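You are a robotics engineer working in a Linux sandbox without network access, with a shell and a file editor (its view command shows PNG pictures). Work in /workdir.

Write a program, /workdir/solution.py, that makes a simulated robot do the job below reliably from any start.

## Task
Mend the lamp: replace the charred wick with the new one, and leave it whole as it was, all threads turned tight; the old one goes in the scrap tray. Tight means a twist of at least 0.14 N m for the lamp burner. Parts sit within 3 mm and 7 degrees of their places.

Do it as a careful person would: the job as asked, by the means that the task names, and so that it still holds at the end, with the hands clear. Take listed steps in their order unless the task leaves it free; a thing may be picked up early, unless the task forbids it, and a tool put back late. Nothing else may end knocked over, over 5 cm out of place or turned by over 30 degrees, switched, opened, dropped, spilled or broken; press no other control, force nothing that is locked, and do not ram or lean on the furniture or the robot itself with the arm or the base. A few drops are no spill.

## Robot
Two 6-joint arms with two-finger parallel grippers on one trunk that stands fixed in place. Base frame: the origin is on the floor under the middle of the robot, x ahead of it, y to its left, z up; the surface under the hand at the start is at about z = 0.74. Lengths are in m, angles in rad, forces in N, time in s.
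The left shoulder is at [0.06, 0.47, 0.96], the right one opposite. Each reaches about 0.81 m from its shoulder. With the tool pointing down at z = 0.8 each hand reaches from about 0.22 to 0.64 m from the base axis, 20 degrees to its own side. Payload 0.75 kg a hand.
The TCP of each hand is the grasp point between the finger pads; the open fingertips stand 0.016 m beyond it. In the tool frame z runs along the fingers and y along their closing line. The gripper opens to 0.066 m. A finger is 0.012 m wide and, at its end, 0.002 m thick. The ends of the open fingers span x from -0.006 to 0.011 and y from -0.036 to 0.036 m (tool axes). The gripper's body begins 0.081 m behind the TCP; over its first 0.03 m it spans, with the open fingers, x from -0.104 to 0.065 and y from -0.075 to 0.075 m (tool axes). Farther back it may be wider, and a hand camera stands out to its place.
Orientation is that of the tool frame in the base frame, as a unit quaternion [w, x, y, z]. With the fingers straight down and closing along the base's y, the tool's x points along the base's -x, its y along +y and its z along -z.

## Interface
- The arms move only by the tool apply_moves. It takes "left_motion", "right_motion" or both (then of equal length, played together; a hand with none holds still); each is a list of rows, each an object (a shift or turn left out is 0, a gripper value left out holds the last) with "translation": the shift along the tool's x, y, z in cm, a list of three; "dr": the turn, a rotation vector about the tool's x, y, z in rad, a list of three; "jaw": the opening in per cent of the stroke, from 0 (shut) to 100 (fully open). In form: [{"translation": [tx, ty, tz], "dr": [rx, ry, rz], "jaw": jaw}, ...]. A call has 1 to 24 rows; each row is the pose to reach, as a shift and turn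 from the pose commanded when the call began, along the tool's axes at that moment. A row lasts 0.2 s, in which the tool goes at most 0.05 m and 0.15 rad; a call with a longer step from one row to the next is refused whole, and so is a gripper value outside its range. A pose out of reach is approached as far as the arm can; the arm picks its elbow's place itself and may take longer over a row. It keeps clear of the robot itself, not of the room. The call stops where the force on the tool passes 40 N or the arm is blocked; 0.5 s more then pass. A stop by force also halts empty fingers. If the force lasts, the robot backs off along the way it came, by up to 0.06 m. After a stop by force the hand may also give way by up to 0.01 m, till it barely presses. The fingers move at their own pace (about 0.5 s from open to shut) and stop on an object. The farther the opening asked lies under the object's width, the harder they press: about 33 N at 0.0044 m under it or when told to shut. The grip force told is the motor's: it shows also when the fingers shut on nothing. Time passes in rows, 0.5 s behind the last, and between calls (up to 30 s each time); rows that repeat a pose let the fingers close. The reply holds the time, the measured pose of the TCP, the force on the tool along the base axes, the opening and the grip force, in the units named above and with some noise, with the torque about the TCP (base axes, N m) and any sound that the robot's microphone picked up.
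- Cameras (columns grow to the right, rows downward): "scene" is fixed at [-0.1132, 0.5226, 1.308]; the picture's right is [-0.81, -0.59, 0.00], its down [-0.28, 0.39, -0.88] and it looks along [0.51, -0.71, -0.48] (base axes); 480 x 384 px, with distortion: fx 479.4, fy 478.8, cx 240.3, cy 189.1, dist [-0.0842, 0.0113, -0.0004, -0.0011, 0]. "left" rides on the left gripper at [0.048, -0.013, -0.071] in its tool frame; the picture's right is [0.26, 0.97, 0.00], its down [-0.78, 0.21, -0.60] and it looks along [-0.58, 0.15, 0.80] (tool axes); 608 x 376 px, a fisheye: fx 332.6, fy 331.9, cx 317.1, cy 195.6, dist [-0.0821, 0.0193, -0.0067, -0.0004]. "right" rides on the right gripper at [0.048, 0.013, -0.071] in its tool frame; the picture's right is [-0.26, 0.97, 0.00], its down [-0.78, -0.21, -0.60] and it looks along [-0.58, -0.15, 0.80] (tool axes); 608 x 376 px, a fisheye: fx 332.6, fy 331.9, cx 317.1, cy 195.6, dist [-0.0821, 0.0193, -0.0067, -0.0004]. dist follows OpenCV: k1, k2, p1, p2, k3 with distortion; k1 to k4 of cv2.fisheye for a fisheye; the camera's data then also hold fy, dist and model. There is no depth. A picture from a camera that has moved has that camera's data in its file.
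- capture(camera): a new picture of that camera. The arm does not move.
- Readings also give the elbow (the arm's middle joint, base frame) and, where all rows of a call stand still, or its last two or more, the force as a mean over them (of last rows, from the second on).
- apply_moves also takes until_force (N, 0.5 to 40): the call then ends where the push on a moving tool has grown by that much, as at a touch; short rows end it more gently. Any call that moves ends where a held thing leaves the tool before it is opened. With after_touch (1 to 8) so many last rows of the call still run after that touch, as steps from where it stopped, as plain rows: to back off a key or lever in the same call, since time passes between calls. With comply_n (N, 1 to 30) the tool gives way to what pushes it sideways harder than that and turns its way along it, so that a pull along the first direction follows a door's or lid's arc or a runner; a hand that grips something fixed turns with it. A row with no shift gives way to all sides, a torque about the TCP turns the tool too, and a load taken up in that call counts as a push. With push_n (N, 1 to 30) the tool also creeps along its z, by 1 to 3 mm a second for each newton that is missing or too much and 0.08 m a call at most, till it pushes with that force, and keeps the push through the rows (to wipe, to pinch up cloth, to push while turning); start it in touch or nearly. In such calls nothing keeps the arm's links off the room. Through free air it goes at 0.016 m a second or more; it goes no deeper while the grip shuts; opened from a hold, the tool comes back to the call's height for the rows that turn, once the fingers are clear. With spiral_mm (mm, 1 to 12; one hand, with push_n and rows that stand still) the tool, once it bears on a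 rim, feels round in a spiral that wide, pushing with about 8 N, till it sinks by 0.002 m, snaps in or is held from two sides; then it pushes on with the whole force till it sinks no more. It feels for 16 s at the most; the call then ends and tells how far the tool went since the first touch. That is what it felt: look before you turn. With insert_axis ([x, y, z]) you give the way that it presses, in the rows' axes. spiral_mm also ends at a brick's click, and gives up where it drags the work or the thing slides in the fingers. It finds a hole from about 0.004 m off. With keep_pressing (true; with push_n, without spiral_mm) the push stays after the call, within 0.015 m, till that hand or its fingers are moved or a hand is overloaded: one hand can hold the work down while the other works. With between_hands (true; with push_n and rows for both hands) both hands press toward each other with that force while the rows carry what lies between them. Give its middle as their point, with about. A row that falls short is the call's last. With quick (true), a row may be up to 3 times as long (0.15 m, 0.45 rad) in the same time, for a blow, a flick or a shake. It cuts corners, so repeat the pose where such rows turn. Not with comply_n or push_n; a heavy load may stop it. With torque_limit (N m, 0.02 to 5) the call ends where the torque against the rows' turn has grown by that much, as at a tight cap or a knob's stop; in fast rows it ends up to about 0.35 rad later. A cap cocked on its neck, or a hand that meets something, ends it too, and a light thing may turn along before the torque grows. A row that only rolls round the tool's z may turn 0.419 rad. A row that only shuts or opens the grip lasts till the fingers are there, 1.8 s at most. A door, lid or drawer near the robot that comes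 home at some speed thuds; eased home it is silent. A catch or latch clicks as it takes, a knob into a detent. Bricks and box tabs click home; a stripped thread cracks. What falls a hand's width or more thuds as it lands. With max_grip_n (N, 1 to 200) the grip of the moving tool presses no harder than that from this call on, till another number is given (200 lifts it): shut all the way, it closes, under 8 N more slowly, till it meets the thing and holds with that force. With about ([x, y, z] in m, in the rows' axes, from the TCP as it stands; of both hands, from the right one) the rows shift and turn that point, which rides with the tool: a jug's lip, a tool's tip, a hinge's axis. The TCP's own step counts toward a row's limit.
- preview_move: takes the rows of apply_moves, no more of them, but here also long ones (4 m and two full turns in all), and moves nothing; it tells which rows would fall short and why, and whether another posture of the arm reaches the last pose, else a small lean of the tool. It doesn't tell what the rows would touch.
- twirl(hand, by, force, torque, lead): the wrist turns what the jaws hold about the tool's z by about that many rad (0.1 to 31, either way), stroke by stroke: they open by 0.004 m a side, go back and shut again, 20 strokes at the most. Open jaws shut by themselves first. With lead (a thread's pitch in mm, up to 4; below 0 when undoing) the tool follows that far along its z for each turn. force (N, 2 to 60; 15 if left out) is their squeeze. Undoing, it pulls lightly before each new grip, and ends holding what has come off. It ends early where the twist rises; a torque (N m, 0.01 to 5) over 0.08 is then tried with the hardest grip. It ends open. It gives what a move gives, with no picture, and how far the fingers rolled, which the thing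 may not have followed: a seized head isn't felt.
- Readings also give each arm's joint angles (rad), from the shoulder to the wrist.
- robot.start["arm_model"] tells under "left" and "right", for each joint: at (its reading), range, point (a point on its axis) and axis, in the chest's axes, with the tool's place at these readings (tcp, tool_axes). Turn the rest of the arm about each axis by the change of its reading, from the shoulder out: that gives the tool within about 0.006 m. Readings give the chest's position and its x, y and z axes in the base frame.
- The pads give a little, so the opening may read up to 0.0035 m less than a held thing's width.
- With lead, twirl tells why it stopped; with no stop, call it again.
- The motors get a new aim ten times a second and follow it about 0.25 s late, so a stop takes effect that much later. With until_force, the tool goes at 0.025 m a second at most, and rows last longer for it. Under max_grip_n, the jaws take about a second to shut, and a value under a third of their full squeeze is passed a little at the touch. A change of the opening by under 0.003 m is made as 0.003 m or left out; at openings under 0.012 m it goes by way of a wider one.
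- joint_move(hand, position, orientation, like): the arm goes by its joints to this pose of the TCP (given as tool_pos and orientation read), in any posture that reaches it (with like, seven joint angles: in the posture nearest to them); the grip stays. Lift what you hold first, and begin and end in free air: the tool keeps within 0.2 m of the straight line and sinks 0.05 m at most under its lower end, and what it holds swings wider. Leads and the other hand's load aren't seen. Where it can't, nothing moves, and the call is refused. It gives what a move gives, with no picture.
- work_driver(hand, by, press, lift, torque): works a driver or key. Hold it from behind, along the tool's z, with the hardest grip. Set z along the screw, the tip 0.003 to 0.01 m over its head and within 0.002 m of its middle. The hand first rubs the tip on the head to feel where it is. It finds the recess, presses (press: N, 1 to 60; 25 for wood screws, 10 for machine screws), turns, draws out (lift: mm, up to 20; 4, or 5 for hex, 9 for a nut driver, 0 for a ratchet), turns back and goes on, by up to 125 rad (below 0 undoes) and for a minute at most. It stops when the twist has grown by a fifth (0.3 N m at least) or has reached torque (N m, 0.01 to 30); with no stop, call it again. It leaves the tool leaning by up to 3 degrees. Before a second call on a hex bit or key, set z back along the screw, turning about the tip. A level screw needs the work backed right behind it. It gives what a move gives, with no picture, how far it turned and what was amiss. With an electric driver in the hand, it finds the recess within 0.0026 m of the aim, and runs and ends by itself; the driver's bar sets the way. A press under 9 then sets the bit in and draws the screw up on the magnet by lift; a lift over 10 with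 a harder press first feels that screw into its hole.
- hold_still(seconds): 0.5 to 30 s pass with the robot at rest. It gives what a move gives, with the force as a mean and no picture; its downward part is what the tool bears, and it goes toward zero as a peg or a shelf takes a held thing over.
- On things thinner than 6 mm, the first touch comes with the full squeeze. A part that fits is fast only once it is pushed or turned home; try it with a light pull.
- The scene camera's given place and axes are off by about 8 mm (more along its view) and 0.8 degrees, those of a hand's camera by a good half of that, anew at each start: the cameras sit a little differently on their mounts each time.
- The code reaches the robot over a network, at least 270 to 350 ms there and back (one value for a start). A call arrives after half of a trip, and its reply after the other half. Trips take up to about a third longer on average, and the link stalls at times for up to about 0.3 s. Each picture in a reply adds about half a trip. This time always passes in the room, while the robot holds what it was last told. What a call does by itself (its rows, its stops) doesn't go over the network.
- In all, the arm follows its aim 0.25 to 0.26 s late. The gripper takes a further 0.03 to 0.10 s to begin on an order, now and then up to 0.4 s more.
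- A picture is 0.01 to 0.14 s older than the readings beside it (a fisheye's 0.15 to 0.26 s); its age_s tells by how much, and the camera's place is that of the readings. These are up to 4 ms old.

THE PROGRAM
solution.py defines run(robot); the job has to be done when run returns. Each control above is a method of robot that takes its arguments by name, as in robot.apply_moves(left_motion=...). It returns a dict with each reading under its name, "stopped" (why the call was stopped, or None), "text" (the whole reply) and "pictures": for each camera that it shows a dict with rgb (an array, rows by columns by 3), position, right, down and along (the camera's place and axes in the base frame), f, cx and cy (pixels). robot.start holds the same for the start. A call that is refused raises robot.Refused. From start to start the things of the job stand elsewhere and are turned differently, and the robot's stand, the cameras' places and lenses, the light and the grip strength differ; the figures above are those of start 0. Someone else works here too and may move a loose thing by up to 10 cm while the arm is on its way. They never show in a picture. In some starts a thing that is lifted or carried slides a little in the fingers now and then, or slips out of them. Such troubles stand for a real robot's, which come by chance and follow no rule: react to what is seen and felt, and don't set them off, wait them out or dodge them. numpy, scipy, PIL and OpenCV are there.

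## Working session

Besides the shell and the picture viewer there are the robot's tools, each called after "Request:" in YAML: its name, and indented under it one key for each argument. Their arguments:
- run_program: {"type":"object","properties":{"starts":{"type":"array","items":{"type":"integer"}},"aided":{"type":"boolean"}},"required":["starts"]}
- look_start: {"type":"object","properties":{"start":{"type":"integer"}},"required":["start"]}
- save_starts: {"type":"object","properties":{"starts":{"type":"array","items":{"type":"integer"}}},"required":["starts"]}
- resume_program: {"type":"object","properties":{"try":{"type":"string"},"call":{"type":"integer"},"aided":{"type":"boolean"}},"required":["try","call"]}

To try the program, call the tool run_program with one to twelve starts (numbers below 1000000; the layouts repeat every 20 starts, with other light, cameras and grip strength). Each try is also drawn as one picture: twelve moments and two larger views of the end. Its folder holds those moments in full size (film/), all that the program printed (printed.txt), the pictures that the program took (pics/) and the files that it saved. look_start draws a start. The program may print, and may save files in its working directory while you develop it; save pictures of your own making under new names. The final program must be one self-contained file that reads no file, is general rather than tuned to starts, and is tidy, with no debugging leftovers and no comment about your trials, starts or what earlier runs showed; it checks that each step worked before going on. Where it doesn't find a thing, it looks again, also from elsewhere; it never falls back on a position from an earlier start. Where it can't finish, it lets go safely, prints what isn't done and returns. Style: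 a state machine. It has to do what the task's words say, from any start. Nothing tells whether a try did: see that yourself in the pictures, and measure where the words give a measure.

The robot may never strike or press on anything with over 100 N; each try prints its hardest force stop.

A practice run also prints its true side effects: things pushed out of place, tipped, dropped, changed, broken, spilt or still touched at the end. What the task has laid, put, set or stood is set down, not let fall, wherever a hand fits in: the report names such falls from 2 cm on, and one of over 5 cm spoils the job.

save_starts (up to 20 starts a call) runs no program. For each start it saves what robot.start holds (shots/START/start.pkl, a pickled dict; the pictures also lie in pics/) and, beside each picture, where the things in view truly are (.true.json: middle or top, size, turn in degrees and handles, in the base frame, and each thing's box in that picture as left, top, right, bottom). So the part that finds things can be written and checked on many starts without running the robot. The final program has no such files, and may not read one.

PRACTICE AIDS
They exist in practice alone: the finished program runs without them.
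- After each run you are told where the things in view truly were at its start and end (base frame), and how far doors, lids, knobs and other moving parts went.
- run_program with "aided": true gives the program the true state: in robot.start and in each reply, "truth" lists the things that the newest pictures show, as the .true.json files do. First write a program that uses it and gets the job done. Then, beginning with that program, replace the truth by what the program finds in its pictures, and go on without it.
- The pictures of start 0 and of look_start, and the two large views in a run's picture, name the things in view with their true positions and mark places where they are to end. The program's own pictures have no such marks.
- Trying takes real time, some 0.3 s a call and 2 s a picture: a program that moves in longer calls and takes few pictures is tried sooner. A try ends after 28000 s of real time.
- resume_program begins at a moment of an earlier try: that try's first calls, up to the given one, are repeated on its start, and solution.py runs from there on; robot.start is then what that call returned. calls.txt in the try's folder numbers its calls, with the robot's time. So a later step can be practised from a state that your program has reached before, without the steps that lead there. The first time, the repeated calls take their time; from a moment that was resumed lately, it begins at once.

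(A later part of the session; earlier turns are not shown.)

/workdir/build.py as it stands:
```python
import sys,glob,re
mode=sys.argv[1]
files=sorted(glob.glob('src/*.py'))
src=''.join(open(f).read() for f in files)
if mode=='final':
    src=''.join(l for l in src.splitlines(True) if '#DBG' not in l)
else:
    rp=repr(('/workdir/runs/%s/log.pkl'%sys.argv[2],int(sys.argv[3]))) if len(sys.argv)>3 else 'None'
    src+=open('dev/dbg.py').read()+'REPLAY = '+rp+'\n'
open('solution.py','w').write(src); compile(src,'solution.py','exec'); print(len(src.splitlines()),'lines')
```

```bash
cd /workdir && sed -n 1,420p src/g_job.py
```

```text
# ---------------------------------------------------------------- handling things

# Where a part is gripped over its underside, how wide it is there, how far the jaws open for it,
# their force, how far over its seat it comes free, and how far over it it may come to rest.
Grip = namedtuple('Grip', 'height width opening force entry slack')
GRIPS = {'chimney': Grip(0.113, 0.0342, STROKE, 15, 0.014, 0.005),
         'burner': Grip(0.029, 0.052, STROKE, 15, 0.028, 0.007),
         'old wick': Grip(0.024, 0.021, 0.044, 12, 0.030, 0.004),
         'new wick': Grip(0.024, 0.021, 0.044, 12, 0.030, 0.004)}
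YAWS = np.linspace(-1.6, 1.6, 9)
MAX_PITCH = 0.45
SWEEP = 2.5                         # how far the wrist rolls to either side in a stroke
LOOKOUTS = np.array([(x, y, TABLE_Z) for x in (0.33, 0.47, 0.22) for y in (-0.22, -0.06, 0.1, 0.28)])


class Hands:
    """Looks at, takes and sets down things; each step raises Trouble if it has not worked."""

    def __init__(self, robot):
        self.arms = [Arm(robot, 'left'), Arm(robot, 'right')]
        self.world = World(self.arms)
        self.out = list(self.arms)          # the arms that are not at rest

    def holder(self):
        return next((arm for arm in self.arms if arm.load), None)

    def nearest(self, place):
        return min(self.arms, key=lambda arm: distance(place, arm.shoulder))

    # going places

    def travel(self, arm, target):
        """Up, across and down to target, once the other arm is out of the way."""
        for other in set(self.out) - {arm}:
            self.rest(other)
        self.out = [arm]
        self.cross(arm, target)

    def cross(self, arm, target):
        """A load is carried no higher than it has to be; an empty hand stays up all the way."""
        start = arm.aim
        way = [start] + arm.way(start, target, 0.02)
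        heights = maximum_filter1d(self.world.headroom(arm, way), 3)
        if arm.load:
            heights = np.minimum(np.maximum.accumulate(heights),
                                 np.maximum.accumulate(heights[::-1])[::-1])
        else:
            way, heights = [start, target], [max(start[2, 3], target[2, 3], *heights)] * 2
        heights[0], heights[-1] = max(heights[0], start[2, 3]), max(heights[-1], target[2, 3])
        arm.move(*[arm.eased(raised(T, z - T[2, 3])) for T, z in zip(way, heights)], target)

    def rest(self, arm):
        self.cross(arm, arm.pointing(arm.shoulder + [0.29, -0.07 * arm.side, 0.08]))

    # looking

    def view(self, arm):
        """Take a picture, and measure anew how the load sits in the fingers."""
        view = arm.look()
        if arm.load:
            self.measure_hold(arm, view)
            for band in arm.load.shape.bands():
                view.hide(mapped(arm.hold, band))
        self.world.note_table(arm, view)
        return view

    def measure_hold(self, arm, view):
        for scale in (1, 3):
            spread = doubt(arm.hold[:3, 3], scale * np.array([0.002, 0.001, 0.002]),
                           [0.015, 0.04 * scale, 0.01])
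            fit = measure(view, arm.load.shape, arm.hold, spread)
            trace('  in hand', arm.load.name, fit and (round(fit.support, 2), fit.pose[:3, 3] * 1e3, np.degrees(fit.pose[:2, 2]), 'moved', change_between(arm.hold, fit.pose)[:3] * 1e3), 'w', arm.width)  #DBG
            if fit and fit.support > SURE:
                arm.hold = fit.pose
                return
        raise Trouble(f'the {arm.load.name} is not to be seen in the fingers')

    def look_down(self, arm, place, height, aside):
        """Look at place with fingers or load at least height over the table, and to one side."""
        out = arm.outward(place)
        place = place + height * UP - aside * arm.side * np.cross(UP, out) - 0.04 * (not arm.load) * out
        place[0] = max(place[0], 0.2)
        target = arm.eased(arm.bearing(place) if arm.load else arm.pointing(place + FINGERTIP * UP))
        target = arm.eased(raised(target, max(0, self.world.headroom(arm, [target])[0] - target[2, 3])))
        self.travel(arm, arm.eased(arm.run_up(target)))
        arm.move(target, step=0.009)
        return self.view(arm)

    def look_out(self, place, things):
        arm = self.holder() or self.nearest(place)
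        if not arm.load and arm.width < 0.06:
            arm.jaws(STROKE)
        if distance(place, arm.shoulder) < 0.7:
            view = self.look_down(arm, place, 0.15 if arm.load else 0.27, 0.05 * bool(arm.load))
            for thing in things:
                self.world.find(arm, view, thing)

    def search(self, thing):
        """Look for a lost thing from one place after another, first where it was last."""
        places = list(LOOKOUTS)
        if thing.last_seen is not None:
            places = sorted(places + [thing.last_seen], key=lambda p: distance(p, thing.last_seen))
        for place in places:
            if thing.pose is not None:
                break
            self.look_out(np.r_[place[:2], TABLE_Z], self.world.lost())

    def confirm(self, arm, view, thing, shift):
        if not self.world.see(arm, view, thing, shift):
            thing.forget()
            self.world.find(arm, view, thing)
            raise Trouble(f'the {thing.name} is not where it was')

    def inspect(self, arm, thing):
        aside = 0.04 if arm.load else 0.02
        height = thing.shape.height + 0.025
        if thing is self.world.tray or arm.load and arm.load.name == 'chimney':
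            aside, height = 0.13, max(height, 0.1)
        self.confirm(arm, self.look_down(arm, thing.place, height, aside), thing, 0.008)

    def hover(self, arm, thing, target_of, tolerance):
        """Settle at target_of() and look at the thing, till the look confirms its place."""
        point = arm.hold[:3, 3] if arm.load else np.zeros(3)
        for attempt in range(5):
            arm.settle(target_of(), tolerance, point)
            view = self.view(arm)
            if not (arm.load and arm.load.name == 'chimney'):       # the shade hides the lamp
                self.confirm(arm, view, thing, 0.003)
            miss = mapped(arm.tool, point) - mapped(target_of(), point)
            trace('  hover miss', miss * 1e3, np.degrees(change_between(arm.tool, target_of())[3:]))  #DBG
            if np.linalg.norm(miss * [1, 1, 0.3]) < (1.5 + 0.25 * attempt) * tolerance:
                return
        raise Trouble(f'the hand does not come to rest over the {thing.name}')

    # taking

    def grasp(self, arm, name, axes, force):
        """From above the part, close the jaws on it with the tool turned as axes."""
        grip, thing = GRIPS[name], self.world.host(name)
        rise = Round([name]).height - grip.height + FINGERTIP + 0.008

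        def above():
            return pose(thing.seat_of(name) + (grip.height + rise) * UP, axes)

        self.travel(arm, arm.run_up(above()))
        self.hover(arm, thing, above, 0.0007)
        arm.shift(-rise, free=True)
        if arm.sag > 0.004:
            raise Trouble(f'the fingers came down on something at the {name}')
        arm.jaws(0, force)
        trace('closed', name, arm.width, (arm.tool[:3, 3] - above()[:3, 3] + rise * UP) * 1e3, 'lift', arm.lift, true_all())  #DBG
        if not self.grips(arm, name):
            raise Trouble(f'the fingers missed the {name}')

    def grips(self, arm, name):
        return abs(arm.width - GRIPS[name].width + 0.002) < 0.003

    def let_go(self, arm, opening):
        """Take the weight off, open the jaws and draw them up."""
        arm.unload()
        arm.jaws(opening)
        arm.shift(0.035, 0.012, free=True)

    def pick(self, name, goal):
        """Take a part with the hand, and the pitch, that best suit both its place and the goal."""
        grip, thing = GRIPS[name], self.world.host(name)
        ends = [place + (grip.height + 0.055) * UP for place in (thing.seat_of(name), goal)]
        arm = min(self.arms, key=lambda arm: arm.pitch_for(*ends))
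        pitch = arm.pitch_for(*ends)
        if pitch > MAX_PITCH:
            arm, pitch = self.nearest(thing.place), 0.25
        arm.jaws(grip.opening)
        self.inspect(arm, thing)
        poses = [arm.pointing(thing.seat_of(name) + grip.height * UP, p, yaw)
                 for p in np.arange(pitch, 0.7, 0.05) for yaw in YAWS]
        axes = poses[self.world.roomiest(arm, poses, grip.opening, thing)][:3, :3]
        trace('pick', name, arm.name, 'least pitch', pitch, 'turn', rotvec(axes @ arm.pointing(thing.place)[:3, :3].T))  #DBG
        self.grasp(arm, name, axes, grip.force)
        self.lift(arm, name)
        return arm

    def lift(self, arm, name):
        """Lift the gripped part, with what sits on it, and see that nothing else comes along."""
        lamp, thing = self.world.lamp, self.world.host(name)
        arm.hold = inv(arm.tool) @ pose(thing.seat_of(name))
        if thing is lamp:
            arm.load = self.world.split(name)
            arm.shift(0.012, 0.006)
            if name != 'chimney':
                self.check_left_behind(arm)
            arm.shift(GRIPS[name].entry - 0.005, 0.006)
        else:
            thing.forget()
            arm.load = thing
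            arm.shift(0.015, 0.006)
        trace('lifted', name, true_all())  #DBG
        self.view(arm)

    def check_left_behind(self, arm):
        lamp, view = self.world.lamp, self.view(arm)
        guess = inv(arm.tool) @ raised(lamp.pose, 0.005)
        fit = measure(view, lamp.shape, guess, doubt(guess[:3, 3], [0.003, 0.003, 0.005], 0.01))
        trace('  left behind', fit and (fit.support, ((arm.tool @ fit.pose)[:3, 3] - lamp.place) * 1e3))  #DBG
        if fit and fit.support > SURE and (arm.tool @ fit.pose)[2, 3] > TABLE_Z + 0.006:
            self.lower(arm, 0.008)
            self.leave_on_lamp(arm)
            raise Trouble(f'the lamp came up with the {lamp.parts[-1]}')

    def fetch(self, name, goal):
        """Get the part into a hand that reaches goal, passing it over the table if need be."""
        for _ in range(3):
            arm = self.holder() or self.pick(name, goal)
            if arm.stretch(arm.bearing(goal + 0.04 * UP)) < 0.01:
                return arm
            other, = set(self.arms) - {arm}
            self.park(arm, (other, 0.64))
        raise Trouble(f'the place for the {name} is out of reach')

    # setting down

    def lower(self, arm, *steps):
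        """Lower the load by the steps, then bit by bit, till it is borne; gives its height then."""
        for step in steps + (0.003,) * 5:
            arm.shift(-step, 0.005)
            height = (arm.tool @ arm.hold)[2, 3] - TABLE_Z
            trace('  lower', step * 1e3, 'height', height * 1e3, 'off', (arm.tool - arm.aim)[:3, 3] * 1e3, 'lift', arm.lift, true_all())  #DBG
            if arm.sag > 0.0025:
                return height
        raise Trouble(f'nothing bears the {arm.load.name}')

    def best_yaw(self, arm, place, host=None):
        poses = [arm.bearing(place, yaw) for yaw in YAWS]
        return YAWS[self.world.roomiest(arm, poses, GRIPS[arm.load.name].opening, host)]

    def put_down(self, arm, place, opening, host=None):
        thing, yaw = arm.load, self.best_yaw(arm, place, host)
        trace('put down', thing.name, place, 'yaw', yaw)  #DBG
        self.travel(arm, arm.bearing(place + 0.035 * UP, yaw))
        self.view(arm)
        arm.move(arm.bearing(place + 0.025 * UP, yaw), arm.bearing(place + 0.007 * UP, yaw), step=0.009)
        if self.lower(arm, 0.005) > place[2] - TABLE_Z + 0.006:
            raise Trouble(f'something is in the way of the {thing.name}')
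        thing.pose = pose(np.r_[(arm.tool @ arm.hold)[:2, 3], place[2]])
        arm.load = None
        self.let_go(arm, opening)
        self.confirm(arm, self.view(arm), thing, 0.003)

    def park(self, arm, *reaches):
        """Set the load down on the bare table, where the (arm, range) pairs reach it too."""
        own = (arm, EASY_REACH - 0.015 - WRIST_TO_TCP * arm.hold[0, 2])
        place = self.world.free_spot(arm.load, reaches + (own,))
        self.put_down(arm, place, GRIPS[arm.load.name].opening)

    def fit(self, name):
        """Set the part on the lamp, in its seat."""
        lamp, grip = self.world.lamp, GRIPS[name]
        arm = self.fetch(name, lamp.seat_of(name) + grip.entry * UP)
        self.inspect(arm, lamp)
        yaw = self.best_yaw(arm, lamp.seat_of(name), lamp)

        def above():
            return arm.bearing(lamp.seat_of(name) + (grip.entry + 0.005) * UP, yaw)

        self.travel(arm, arm.run_up(above()))
        self.hover(arm, lamp, above, 0.0008 if name == 'chimney' else 0.00045)
        trace('insert', name, 'yaw', yaw, true_all())  #DBG
        lamp.mark = None
        if self.lower(arm, 0.010, grip.entry - 0.002 - grip.slack) > SEATS[name] + grip.slack:
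            arm.shift(grip.entry + 0.01)
            raise Trouble(f'the {name} does not go into its seat')
        self.leave_on_lamp(arm)
        self.confirm(arm, self.view(arm), lamp, 0.003)
        trace('seated', name, true_all())  #DBG

    def leave_on_lamp(self, arm):
        thing, arm.load = arm.load, None
        self.world.join(thing)
        self.let_go(arm, GRIPS[thing.name].opening)

    # the burner's thread

    def over_burner(self):
        arm = self.nearest(self.world.lamp.place)
        arm.jaws(STROKE)
        self.inspect(arm, self.world.lamp)
        return arm

    def take_burner(self, arm, yaw, force):
        """Grip the burner on the lamp from straight above, with the wrist rolled to yaw."""
        arm.roll(yaw - arm.yaw)
        trace('  idle twist', arm.twist)  #DBG
        self.grasp(arm, 'burner', arm.pointing(self.world.lamp.place, 0, yaw)[:3, :3], force)

    def unscrew(self):
        """Undo the burner stroke by stroke and lift it off."""
        lamp, arm = self.world.lamp, self.over_burner()
        while True:
            last = lamp.undone == THREAD
            self.take_burner(arm, -SWEEP, 20)
            for _ in range(5 * (lamp.undone == 0)):  #DBG
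                arm.roll(0.1, 0.1)  #DBG
                trace('  twist', arm.twist, true_all())  #DBG
            arm.roll((0 if last else SWEEP) - arm.yaw, 0.3)
            trace('stroke', arm.twist, arm.lift, (arm.tool - arm.aim)[:3, 3] * 1e3, true_all())  #DBG
            if last:
                return self.lift(arm, 'burner')
            lamp.become(lamp.parts, min(THREAD, lamp.undone + 2 * SWEEP))
            self.let_go(arm, STROKE)

    def screw_down(self):
        """Turn the burner down its thread stroke by stroke, and tight."""
        lamp, arm = self.world.lamp, self.over_burner()
        for _ in range(5):
            self.take_burner(arm, SWEEP, 28)
            tight = self.stroke_down(arm)
            lamp.become(lamp.parts, 0 if tight else max(0.5, lamp.undone - SWEEP + arm.yaw))
            self.let_go(arm, STROKE)
            if tight:
                return
        raise Trouble('the burner does not get tight')

    def stroke_down(self, arm):
        arm.shift(-0.005)
        while arm.yaw > -2.0:
            stopped = arm.roll(-0.5, 0.13, torque_limit=0.12)
            trace('  turn', arm.yaw, stopped, 'twist', arm.twist, 'lift', arm.lift, 'sag', arm.sag * 1e3, true_all())  #DBG
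            if stopped:
                arm.shift(-0.004)
            if (stopped or -arm.twist > 0.3) and self.snug(arm):
                return True
        return False

    def snug(self, arm):
        """Turn on in small steps till the burner resists firmly; False if it runs on freely."""
        twists = []
        while arm.yaw > -2.9:
            arm.roll(-0.04)
            twists.append(-arm.twist)
            trace('  snug', arm.yaw, arm.goal[5] - arm.q[5], 'twist', arm.twist, true_all())  #DBG
            if twists[-1] > 0.46 or len(twists) > 8 and min(twists[-8:]) > 0.33:
                return True
            if len(twists) > 4 and max(twists[-4:]) < 0.22:
                break
        return False


# ---------------------------------------------------------------- the state machine

PATIENCE = 12                       # troubles after which the job is given up


class Mender:
    """Each state is a method. It names the next state, or leaves that to next_state."""

    def __init__(self, robot):
        self.robot, self.hands = robot, Hands(robot)
        self.world, self.lamp = self.hands.world, self.hands.world.lamp
        self.scrapped = self.checked = False

    def run(self):
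        state, troubles = self.first_look, 0
        while state != self.finish:
            trace('STATE', state.__name__)  #DBG
            try:
                state = state() or self.next_state()
            except (Trouble, self.robot.Refused) as trouble:
                print(f'{state.__name__}: {trouble}')
                trace('TROUBLE', true_all(), true_loose())  #DBG
                troubles += 1
                state = self.recover if troubles <= PATIENCE else self.finish
        self.finish()

    def next_state(self):
        parts, arm = self.lamp.parts, self.hands.holder()
        if self.world.lost():
            return self.search
        if not self.scrapped:
            if arm and arm.load.name != 'old wick':
                return self.set_aside
            if 'chimney' in parts:
                return self.take_off_chimney
            return self.take_off_burner if 'burner' in parts else self.scrap_old_wick
        if 'new wick' not in parts:
            return self.fit_new_wick
        if 'burner' not in parts:
            return self.fit_burner
        if self.lamp.undone:
            return self.tighten_burner
        if 'chimney' not in parts:
            return self.fit_chimney
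        return self.finish if self.checked else self.check

    def first_look(self):
        for arm in self.hands.arms:
            view = arm.look(self.robot.start)
            self.world.note_table(arm, view)
            for thing in self.world.things:
                self.world.find(arm, view, thing)
        return self.survey

    def survey(self):
        for place in LOOKOUTS[:4]:
            self.hands.look_out(place, self.world.standing() + self.world.lost())

    def search(self):
        thing = self.world.lost()[0]
        self.hands.search(thing)
        if thing.pose is None:
            print(f'The {thing.name} is nowhere to be seen.')
            return self.finish

    def take_off_chimney(self):
        self.hands.pick('chimney', self.lamp.seat_of('chimney'))

    def take_off_burner(self):
        self.hands.unscrew()

    def set_aside(self):
```

```bash
cd /workdir && sed -n '421,$p' src/g_job.py; cat dev/dbg.py; cat dev/load.py
```

```text
        self.hands.park(self.hands.holder())

    def scrap_old_wick(self):
        tray, wick = self.world.tray, None
        arm = self.hands.fetch('old wick', tray.place + Tray.floor * UP)
        wick = arm.load
        self.hands.inspect(arm, tray)
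        self.hands.put_down(arm, tray.place + Tray.floor * UP, 0.034, tray)
        self.hands.inspect(arm, tray)
        if np.any(np.abs(mapped(inv(tray.pose), wick.place)[:2]) > Tray.corners[1, :2] - 0.008):
            wick.place[2], wick.mark = TABLE_Z, None
            raise Trouble('the old wick is not in the tray')
        self.scrapped = True

    def fit_new_wick(self):
        self.hands.fit('new wick')

    def fit_burner(self):
        self.hands.fit('burner')

    def tighten_burner(self):
        self.hands.screw_down()

    def fit_chimney(self):
        self.hands.fit('chimney')

    def check(self):
        arm = self.hands.nearest(self.lamp.place)
        view = self.hands.look_down(arm, self.lamp.place, 0.17, 0.15)
        self.hands.confirm(arm, view, self.lamp, 0.006)
        self.checked = True

    def recover(self):
        for arm in self.hands.out:
            if arm.load and not self.hands.grips(arm, arm.load.name):
                arm.load.last_seen, arm.load = arm.tool[:3, 3], None
            if not arm.load:
                arm.unload()
                arm.jaws(min(STROKE, arm.width + 0.016))
                arm.shift(0.035)

    def finish(self):
        for arm in self.hands.out:
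            self.hands.rest(arm)
        print('The lamp is mended.' if self.checked else 'Not done')


def run(robot):
    Mender(robot).run()


# ---- development only
import pickle, os, time as _time
np.set_printoptions(precision=2, suppress=True, linewidth=200)
TRUTH, LOG, CLOCK = {}, [], [0.0, 0, 0]
NAMES = {'foot': 'paraffin lamp foot', 'old wick': 'charred wick', 'new wick': 'new wick', 'burner': 'lamp burner',
         'chimney': 'lamp chimney', 'shade': 'lamp shade', 'tray': 'scrap tray'}
TRACE = open('trace.txt', 'w')
def trace(*a):
    print('%d %.0f' % (CLOCK[1], CLOCK[0]), *[round(float(x), 3) if isinstance(x, (float, np.floating)) else x for x in a], file=TRACE, flush=True)
def true_at(n):
    t = TRUTH.get(NAMES[n])
    return np.array(t['centre'][:2] + [t['foot_top_z'][0]]) if t else np.full(3, np.nan)
def true_all():
    f = true_at('foot'); out = 'foot %s y%s t%s' % (np.round(f * 1e3), TRUTH.get(NAMES['foot'], {}).get('yaw'), TRUTH.get(NAMES['foot'], {}).get('tilt'))
    for n in ('old wick', 'new wick', 'burner', 'chimney', 'shade'):
        if NAMES[n] in TRUTH and np.linalg.norm((true_at(n) - f)[:2]) < 0.03:
            t = TRUTH[NAMES[n]]
            out += ' | %s %s t%s' % (n[:3], np.round((true_at(n) - f - [0, 0, SEATS[n]]) * 1e3), t['tilt']) + (' y%s' % t['yaw'] if n == 'burner' else '')
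    return out
def true_loose():
    return ' | '.join('%s %s t%s' % (n, np.round(true_at(n) * 1e3), TRUTH[NAMES[n]].get('tilt')) for n in NAMES if NAMES[n] in TRUTH)
def save_room(room, cost, barred):
    im = np.dstack([np.clip(room * 3000 + 60, 0, 255) * (room > 0), ~barred * np.clip(255 - 600 * (cost - cost[~barred].min()), 40, 255), (room <= 0) * 60]).astype(np.uint8)
    cv2.imwrite('room%d.png' % CLOCK[1], cv2.resize(im[::-1, ::-1], None, fx=3, fy=3, interpolation=cv2.INTER_NEAREST))
class Tap:
    def __init__(s, robot, replay=None):
        s.robot = robot; s.Refused = robot.Refused; s.replay = list(replay or [])
        s.start = s.take('start', {}, s.replay.pop(0)[2] if s.replay else robot.start)
    def take(s, name, kw, r):
        t = r.get('truth', [])
        for x in (t if isinstance(t, list) else t['things']): TRUTH[x['name']] = x
        CLOCK[0] = r.get('time_s', CLOCK[0]); CLOCK[1] = len(LOG); LOG.append((name, kw, r)); return r
    def __getattr__(s, name):
        def call(**kw):
            if s.replay:
                n, k, r = s.replay.pop(0); assert n == name, (len(LOG), n, name); return s.take(name, kw, r)
            return s.take(name, kw, getattr(s.robot, name)(**kw))
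        return call
_run = run
def run(robot):
    replay = pickle.load(open(REPLAY[0], 'rb'))[:REPLAY[1] + 1] if REPLAY else None
    try: _run(Tap(robot, replay))
    except Exception:
        import traceback; print(traceback.format_exc())
    finally:
        pickle.dump(LOG, open('log.pkl', 'wb')); trace('END', true_all(), true_loose())
import sys,pickle,time,json,glob; sys.path.insert(0,'dev')
def trace(*a): pass
exec(''.join(open(f).read() for f in sorted(glob.glob('src/[a-f]_*.py'))))
np.set_printoptions(precision=2,suppress=True,linewidth=190)
NAMES = {'foot': 'paraffin lamp foot', 'old wick': 'charred wick', 'new wick': 'new wick', 'burner': 'lamp burner','chimney': 'lamp chimney', 'shade': 'lamp shade', 'tray': 'scrap tray'}
WHOLE=['foot','old wick','burner','chimney','shade']
class Rb:
    def __init__(s,st): s.start=st
def shot(s):
    st=pickle.load(open(f'shots/{s}/start.pkl','rb')); T={}
    for f in glob.glob(f'shots/{s}/pics/*.true.json'):
        for t in json.load(open(f))['things']: T[t['name']]=t
    return st,T
def at(T,n):
    t=T.get(NAMES[n]); return None if t is None else np.array(t['centre'][:2]+[t['foot_top_z'][0]])
def overlay(v,items,sc=1):
    im=cv2.resize(v.image[:,:,::-1].astype(np.uint8),None,fx=sc,fy=sc,interpolation=cv2.INTER_CUBIC)
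    for sh,T in items:
        if isinstance(sh,Tray):
            c=np.array([(x,y,.022) for x,y in ((-.045,-.035),(.045,-.035),(.045,.035),(-.045,.035))]); cv2.polylines(im,[np.round(v.project(mapped(T,c))*sc).astype(np.int32)],True,(0,255,255),1)
        else:
            for q in expected_edges(v,sh,T)[0]: cv2.circle(im,tuple(int(c*8) for c in (q+.5)*sc-.5),4,(255,255,0),-1,cv2.LINE_AA,3)
    return im
def sheet(ims,cols,out='view/a.png'):
    ims=list(ims)
    while len(ims)%cols: ims.append(ims[0]*0)
    cv2.imwrite(out,np.vstack([np.hstack(ims[i:i+cols]) for i in range(0,len(ims),cols)]))
def runlog(r): return pickle.load(open(f'runs/{r}/log.pkl','rb'))
def pic(L,i):
    r=L[i][2]; return list(r['pictures'].values())[0]['rgb'][:,:,::-1].copy()
def label(im,t): cv2.putText(im,str(t),(5,20),0,0.7,(0,255,255),2); return im
def captures(r):
    """(index, arm, view, truth) for each picture of a run, arms uncalibrated"""
    L=runlog(r); arms={h:Arm(Rb(L[0][2]),h) for h in ('left','right')}; T={}
    for i,(n,k,rep) in enumerate(L):
        for t in rep.get('truth',[]): T[t['name']]=t
        if n=='capture':
            a=arms[k['camera']]; yield i,a,View(rep['pictures'][a.name],a.mount,a.width),dict(T)
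        elif 'left_tool_pos' in rep:
            for a in arms.values(): a.note(rep)
```

```bash
cd /workdir && python3 build.py final && grep -n "trace\|true_" solution.py | head
```

```text
1412 lines
45:def true_axes(columns):
522:        chest = pose(start['chest position'], true_axes(start['chest axes']))
527:        self.zero_tool = chest @ pose(model['tcp'], true_axes(model['tool_axes']))
534:        camera = pose(picture['position'], true_axes([picture[k] for k in ('right', 'down', 'along')]))
```

Request:
run_program:
  starts: [23]

```text
start 23: the program ran to its end; ended at 575 s after 365 calls; force stops 0; side effects: none; picture: runs/017_start23/film.png
truly, at the start (base frame, m): new wick middle [0.333, 0.019, 0.756], turned 19.0 degrees; lamp chimney middle [0.46, 0.07, 0.872], turned -90.0 degrees; lamp shade middle [0.46, 0.07, 0.88], turned -90.0 degrees; lamp burner middle [0.46, 0.07, 0.81], turned -90.0 degrees; lamp scrap top [0.354, -0.076, 0.744], turned -22.0 degrees; paraffin lamp foot middle [0.46, 0.07, 0.786], turned -90.0 degrees; scrap tray middle [0.354, -0.076, 0.751], turned -22.0 degrees; leaflet middle [0.72, 0.026, 0.873], turned -71.0 degrees
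truly, at the end (base frame, m): lamp chimney middle [0.46, 0.071, 0.872], turned -86.0 degrees; lamp shade middle [0.46, 0.071, 0.88], turned -86.0 degrees; lamp burner middle [0.46, 0.07, 0.81], turned -176.0 degrees; charred wick middle [0.379, -0.085, 0.76], turned -108.0 degrees; lamp scrap top [0.355, -0.076, 0.744], turned -23.0 degrees; mould side middle [0.49, -0.418, 0.773], turned 180.0 degrees; mould side middle [0.49, -0.462, 0.773], turned 180.0 degrees; long divider middle [0.49, -0.509, 0.77], turned 0.0 degrees; clamping frame middle [0.402, -0.68, 0.757], turned -90.0 degrees; scrap tray middle [0.355, -0.076, 0.751], turned -23.0 degrees; paraffin lamp foot middle [0.46, 0.07, 0.786], turned -90.0 degrees
fit_chimney: the chimney does not go into its seat
fit_chimney: the chimney does not go into its seat
The lamp is mended.
```

View /workdir/runs/017_start23/film.png

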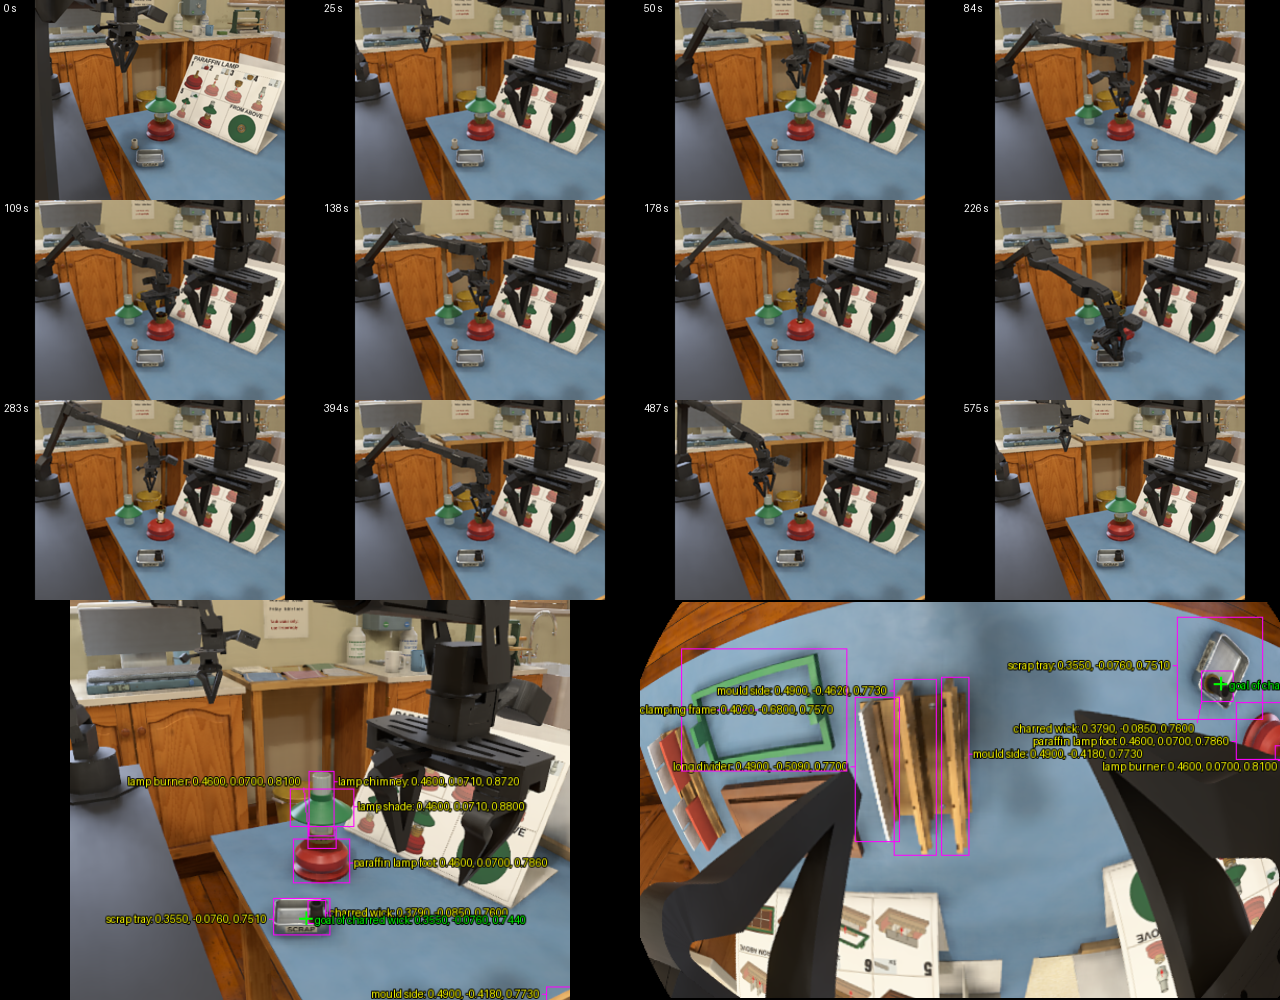

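```bash
cd /workdir && ls runs/017_start23 runs/017_start23/pics | head -80 && tail -70 runs/017_start23/calls.txt | cut -c1-200
```

```text
runs/017_start23:
calls.txt
film
film.png
pics
printed.txt
solution.py

runs/017_start23/pics:
000_left.json
000_left.png
000_right.json
000_right.png
000_scene.json
000_scene.png
006_right.json
006_right.png
010_right.json
010_right.png
015_left.json
015_left.png
020_left.json
020_left.png
025_left.json
025_left.png
032_left.json
032_left.png
039_left.json
039_left.png
041_left.json
041_left.png
051_left.json
051_left.png
056_left.json
056_left.png
070_left.json
070_left.png
076_left.json
076_left.png
089_left.json
089_left.png
103_left.json
103_left.png
116_left.json
116_left.png
122_left.json
122_left.png
124_left.json
124_left.png
126_left.json
126_left.png
135_left.json
135_left.png
140_left.json
140_left.png
146_left.json
146_left.png
151_left.json
151_left.png
153_left.json
153_left.png
157_left.json
157_left.png
159_left.json
159_left.png
168_left.json
168_left.png
171_left.json
171_left.png
176_left.json
176_left.png
182_left.json
182_left.png
187_left.json
187_left.png
190_left.json
190_left.png
199_left.json
199_left.png
207_left.json
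296 469.1 s apply_moves
297 472.5 s apply_moves
298 473.9 s apply_moves
299 474.2 s capture
300 476.5 s apply_moves
301 477.5 s apply_moves
302 478.9 s apply_moves
303 480.2 s apply_moves
304 481.6 s apply_moves
305 482.8 s apply_moves
306 484.2 s apply_moves
307 485.4 s apply_moves
308 486.9 s apply_moves
309 487.2 s capture
310 489.3 s apply_moves
311 491.9 s apply_moves
312 493.3 s apply_moves
313 493.6 s capture
314 498.9 s apply_moves
315 500.5 s apply_moves
316 500.8 s capture
317 503.7 s apply_moves
318 504.8 s apply_moves
319 506.2 s apply_moves
320 507.4 s apply_moves
321 508.8 s apply_moves
322 510.5 s apply_moves
323 512.0 s apply_moves
324 513.2 s apply_moves
325 514.6 s apply_moves
326 515.8 s apply_moves
327 517.2 s apply_moves
328 518.5 s apply_moves
329 519.9 s apply_moves
330 520.2 s capture
331 521.9 s apply_moves
332 523.3 s apply_moves
333 526.8 s apply_moves
334 528.2 s apply_moves
335 528.5 s capture
336 531.5 s apply_moves
337 532.5 s apply_moves
338 533.9 s apply_moves
339 534.2 s capture
340 536.0 s apply_moves
341 537.2 s apply_moves
342 538.6 s apply_moves
343 542.1 s apply_moves
344 543.6 s apply_moves
345 543.9 s capture
346 546.8 s apply_moves
347 547.9 s apply_moves
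348 549.3 s apply_moves
349 550.5 s apply_moves
350 551.9 s apply_moves
351 553.1 s apply_moves
352 554.6 s apply_moves
353 554.9 s capture
354 556.6 s apply_moves
355 557.8 s apply_moves
356 558.8 s apply_moves
357 559.8 s apply_moves
358 560.8 s apply_moves
359 562.0 s apply_moves
360 563.5 s apply_moves
361 563.9 s capture
362 566.8 s apply_moves
363 568.3 s apply_moves
364 568.6 s capture
365 574.4 s apply_moves
```

```bash
cd /workdir && cat dev/tr.sh dev/lg.py dev/pv.py dev/s1.py dev/s2.py; for r in 016_start15 016_start8; do echo == $r; grep -h "closed" runs/$r/trace.txt | cut -c1-75; done; grep -h "tray" runs/016*/trace.txt | grep err | cut -c1-100
```

```text
#!/bin/bash
# tr.sh RUN pattern [width]
grep -E "$2" runs/$1/trace.txt | sed 's/np.float64//g; s/array//g; s/  */ /g' | cut -c1-${3:-170}
import sys,pickle,numpy as np
np.set_printoptions(precision=3,suppress=True,linewidth=200)
L=pickle.load(open(f'runs/{sys.argv[1]}/log.pkl','rb')); h=sys.argv[4] if len(sys.argv)>4 else 'left'
KEYS=('time_s','left_','right_','chest','left j','right j')
for i in range(int(sys.argv[2]),min(len(L),int(sys.argv[3])+1)):
    n,k,r=L[i]
    t={x['name']:x for x in r.get('truth',[])}
    extra=[l for l in r.get('text','').splitlines() if not l.startswith(KEYS)]
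    if n=='capture': print(i,n,k,{a:(b['centre'],b['tilt']) for a,b in t.items() if 'wick' in a or a in('lamp burner','lamp chimney','scrap tray')}); continue
    rows=k.get('left_motion') or k.get('right_motion'); hh='left' if 'left_motion' in k else 'right'
    print(i,hh[0],len(rows),np.round(rows[-1].get('translation',[0]),2),rows[-1].get('jaw',''),r[hh+'_tool_pos'],r[hh+'_force'],r[hh+'_torque'],r[hh+'_gripper_width'],r['stopped'] or '',' / '.join(extra)[:300])
exec(open('dev/load.py').read())
L=runlog(sys.argv[1]); cols=int(sys.argv[2]); sc=float(sys.argv[3])
sheet([label(cv2.resize(pic(L,int(i)),None,fx=sc,fy=sc,interpolation=cv2.INTER_AREA if sc<1 else cv2.INTER_CUBIC),i) for i in sys.argv[4:]],cols)
exec(open('dev/load.py').read())
ims=[]
TS=[pose(axes=rot(a*UP)) for a in np.arange(6)*np.pi/6]
for s in range(20):
    st,T=shot(s)
    for h in ('left','right'):
        a=Arm(Rb(st),h); v=View(st['pictures'][h],a.mount,a.width); out=f'{s} {h[0]}'; items=[]
        for n,sh,stn in (('foot',Round(WHOLE),[pose()]),('new wick',Round(['new wick']),[pose()]),('tray',Tray(),TS)):
            t0=time.time(); F=spot(v,a.tool,sh,stn); dt=time.time()-t0
            tr=at(T,n); good=[f for f in F if np.linalg.norm((f[1][:3,3]-tr)[:2])<0.045]; bad=[f for f in F if np.linalg.norm((f[1][:3,3]-tr)[:2])>0.07]
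            def sup(f):
                if n=='tray': return 0
                g=inv(a.tool)@f[1]; m=measure(v,sh,g,doubt(np.zeros(3),.006,.05)); return m.support if m else -1
            out+=' | %s %s bad %.2f/%.2f %.1fs'%(n[:4],'%.2f/%5.2f'%(good[0][0],sup(good[0])) if good else '   -      ',bad[0][0],sup(bad[0]),dt)
            if F[0][0]>0.4: items.append((sh,inv(a.tool)@F[0][1]))
        print(out,flush=True); ims.append(overlay(v,items,0.6))
sheet(ims,5)
exec(open('dev/load.py').read())
ims=[]
for i,a,v,T in captures(sys.argv[1]):
    if i not in map(int,sys.argv[3:]): continue
    sh=Round([sys.argv[2]]); F=spot(v,a.tool,sh,[pose()]); out=''
    items=[]
    for sc,P in F[:3]:
        f=measure(v,sh,inv(a.tool)@P,doubt(0*UP,.006,.05)); out+=' | %.2f %s %s'%(sc,P[:2,3],f and round(f.support,2))
        if f: items.append((sh,f.pose))
    print(i,at(T,sys.argv[2]),out); ims.append(label(overlay(v,items[:1],1.5),i)); m=likenesses(v); ims.append(cv2.resize((np.dstack([m[TABLE],m[BRASS],m[CHAR]])*255).astype(np.uint8),None,fx=1.5,fy=1.5))
sheet(ims,2)
== 016_start15
24 57 closed chimney 0.041 [-0.8   1.88 -5.16] lift 1.2 foot [510. 120. 740
37 77 closed chimney 0.041 [ 0.28  1.36 -5.32] lift 1.6 foot [510. 120. 740
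54 101 closed chimney 0.041 [ 0.63  0.77 -5.08] lift 3.3 foot [510. 120. 74
77 134 closed chimney 0.041 [-0.08  1.34 -5.81] lift 3.9 foot [510. 120. 74
102 171 closed chimney 0.041 [-1.67  2.05 -5.64] lift -1.1 foot [510. 120. 
117 193 closed chimney 0.041 [ 0.09  1.16 -6.08] lift 3.3 foot [510. 120. 7
136 220 closed chimney 0.034 [-1.51  1.81 -3.37] lift 2.3 foot [510. 120. 7
167 264 closed burner 0.051 [-0.91  0.44 -2.53] lift 0.6 foot [510. 120. 74
196 311 closed burner 0.051 [-0.28  1.   -2.12] lift 1.0 foot [510. 121. 74
207 332 closed burner 0.05 [ 0.83  0.87 -3.01] lift 3.7 foot [510. 121. 740
228 367 closed burner 0.05 [ 0.79  0.42 -0.22] lift 5.4 foot [510. 121. 740
255 407 closed old wick 0.02 [-0.42  1.53 -2.88] lift 2.4 foot [510. 121. 7
305 489 closed old wick 0.02 [ 1.24 -0.52 -0.68] lift 3.7 foot [510. 121. 7
335 535 closed new wick 0.026 [-0.55 -1.32 -4.24] lift 2.3 foot [510. 121. 
356 566 closed new wick 0.019 [ 0.16 -1.33 -0.94] lift 4.1 foot [510. 121. 
381 610 closed new wick 0.02 [ 0.46  2.32 -3.09] lift 3.5 foot [510. 121. 7
418 663 closed burner 0.05 [-0.09  1.99 -0.7 ] lift 6.0 foot [510. 121. 740
466 730 closed burner 0.05 [ 0.45 -0.09  0.42] lift 4.7 foot [510. 121. 740
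488 770 closed burner 0.05 [ 0.43 -0.32 -0.45] lift 5.4 foot [510. 121. 740
510 809 closed burner 0.05 [ 0.24  0.13 -0.58] lift 2.2 foot [510. 121. 740
538 858 closed chimney 0.034 [-0.5   1.4  -1.68] lift 4.4 foot [510. 121. 7
== 016_start8
26 61 closed chimney 0.034 [ 0.7   1.14 -1.28] lift 2.9 foot [460. 170. 740
55 102 closed burner 0.05 [ 0.36  0.25 -0.71] lift 3.9 foot [460. 170. 740.
84 148 closed burner 0.05 [-0.69  0.18 -1.41] lift 2.9 foot [460. 170. 740.
95 169 closed burner 0.05 [ 1.32  0.37 -1.72] lift 5.7 foot [460. 170. 740.
108 193 closed burner 0.05 [-0.17  0.62 -1.77] lift 2.6 foot [460. 170. 740
135 233 closed old wick 0.02 [-1.16  1.81 -1.92] lift 3.7 foot [460. 170. 7
161 279 closed old wick 0.021 [ 0.22 -2.07 -2.63] lift 3.8 foot [460. 170. 
191 325 closed new wick 0.02 [-0.24 -1.05 -1.14] lift 2.9 foot [460. 170. 7
225 380 closed new wick 0.019 [-1.09  2.86 -3.65] lift 2.5 foot [460. 170. 
272 446 closed burner 0.05 [-0.12  0.66 -1.19] lift 4.7 foot [460. 170. 740
312 502 closed burner 0.05 [-0.07  0.82 -1.17] lift 4.9 foot [460. 170. 740
332 540 closed burner 0.05 [ 0.24  0.37 -0.47] lift 4.0 foot [460. 170. 740
356 582 closed burner 0.05 [ 0.06  0.29 -0.81] lift 3.5 foot [460. 170. 740
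385 633 closed chimney 0.034 [-0.85  0.91 -2.29] lift 4.6 foot [460. 170. 7
0 0   tray r 0.986 err [0.71 2.14] yaw 90.0 90.0
4 14   tray r 0.858 err [-4.43  0.14] yaw 90.0 90.0
7 20   tray r 0.943 err [-3.29 -3.  ] yaw 90.0 90.0
14 38   tray l 0.53 err [129.29 389.86] yaw 0.0 90.0
132 227   tray r 0.74 err [0.71 1.  ] yaw 90.0 90.0
145 246   tray r 0.881 err [-6.43 -6.14] yaw 90.0 90.0
0 0   tray l 0.755 err [-23.29  -8.  ] yaw 120.0 171.0
0 0   tray r 0.987 err [11.29 -6.86] yaw 165.103 171.0
4 15   tray r 0.962 err [6.14 0.29] yaw 165.103 171.0
7 22   tray r 0.99 err [ 7.29 -3.71] yaw 172.552 171.0
11 33   tray l 0.962 err [ 2.14 -3.71] yaw 172.552 171.0
310 496   tray r 0.969 err [ 9.29 -0.57] yaw 172.552 171.0
323 516   tray r 0.95 err [ 5.14 -1.57] yaw 172.552 171.0
0 0   tray l 0.608 err [  8.29 -13.29] yaw 157.448 72.0
0 0   tray r 0.991 err [1.14 1.  ] yaw 74.897 72.0
7 22   tray r 0.983 err [1.14 5.  ] yaw 74.897 72.0
11 33   tray l 0.59 err [260.29 317.29] yaw 0.0 72.0
14 40   tray l 0.503 err [207.14 330.43] yaw 172.552 72.0
133 233   tray l 0.823 err [ 8.29 -4.14] yaw 67.448 72.0
145 251   tray l 0.909 err [6.29 6.  ] yaw 74.897 73.0
0 0   tray l 0.698 err [-38.43 -33.14] yaw 120.0 68.0
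0 0   tray r 0.794 err [ 10.43 -11.71] yaw 22.552 68.0
4 16   tray r 0.937 err [12.43  4.57] yaw 60.0 68.0
7 22   tray r 0.892 err [ 6.43 -3.43] yaw 67.448 68.0
11 33   tray l 0.946 err [ 12.43 -10.57] yaw 60.0 68.0
14 40   tray l 0.491 err [160.43 314.86] yaw 0.0 68.0
166 286   tray r 0.96 err [14.43 -2.29] yaw 75.103 68.0
179 305   tray r 0.945 err [12.43 -3.43] yaw 74.897 68.0
```

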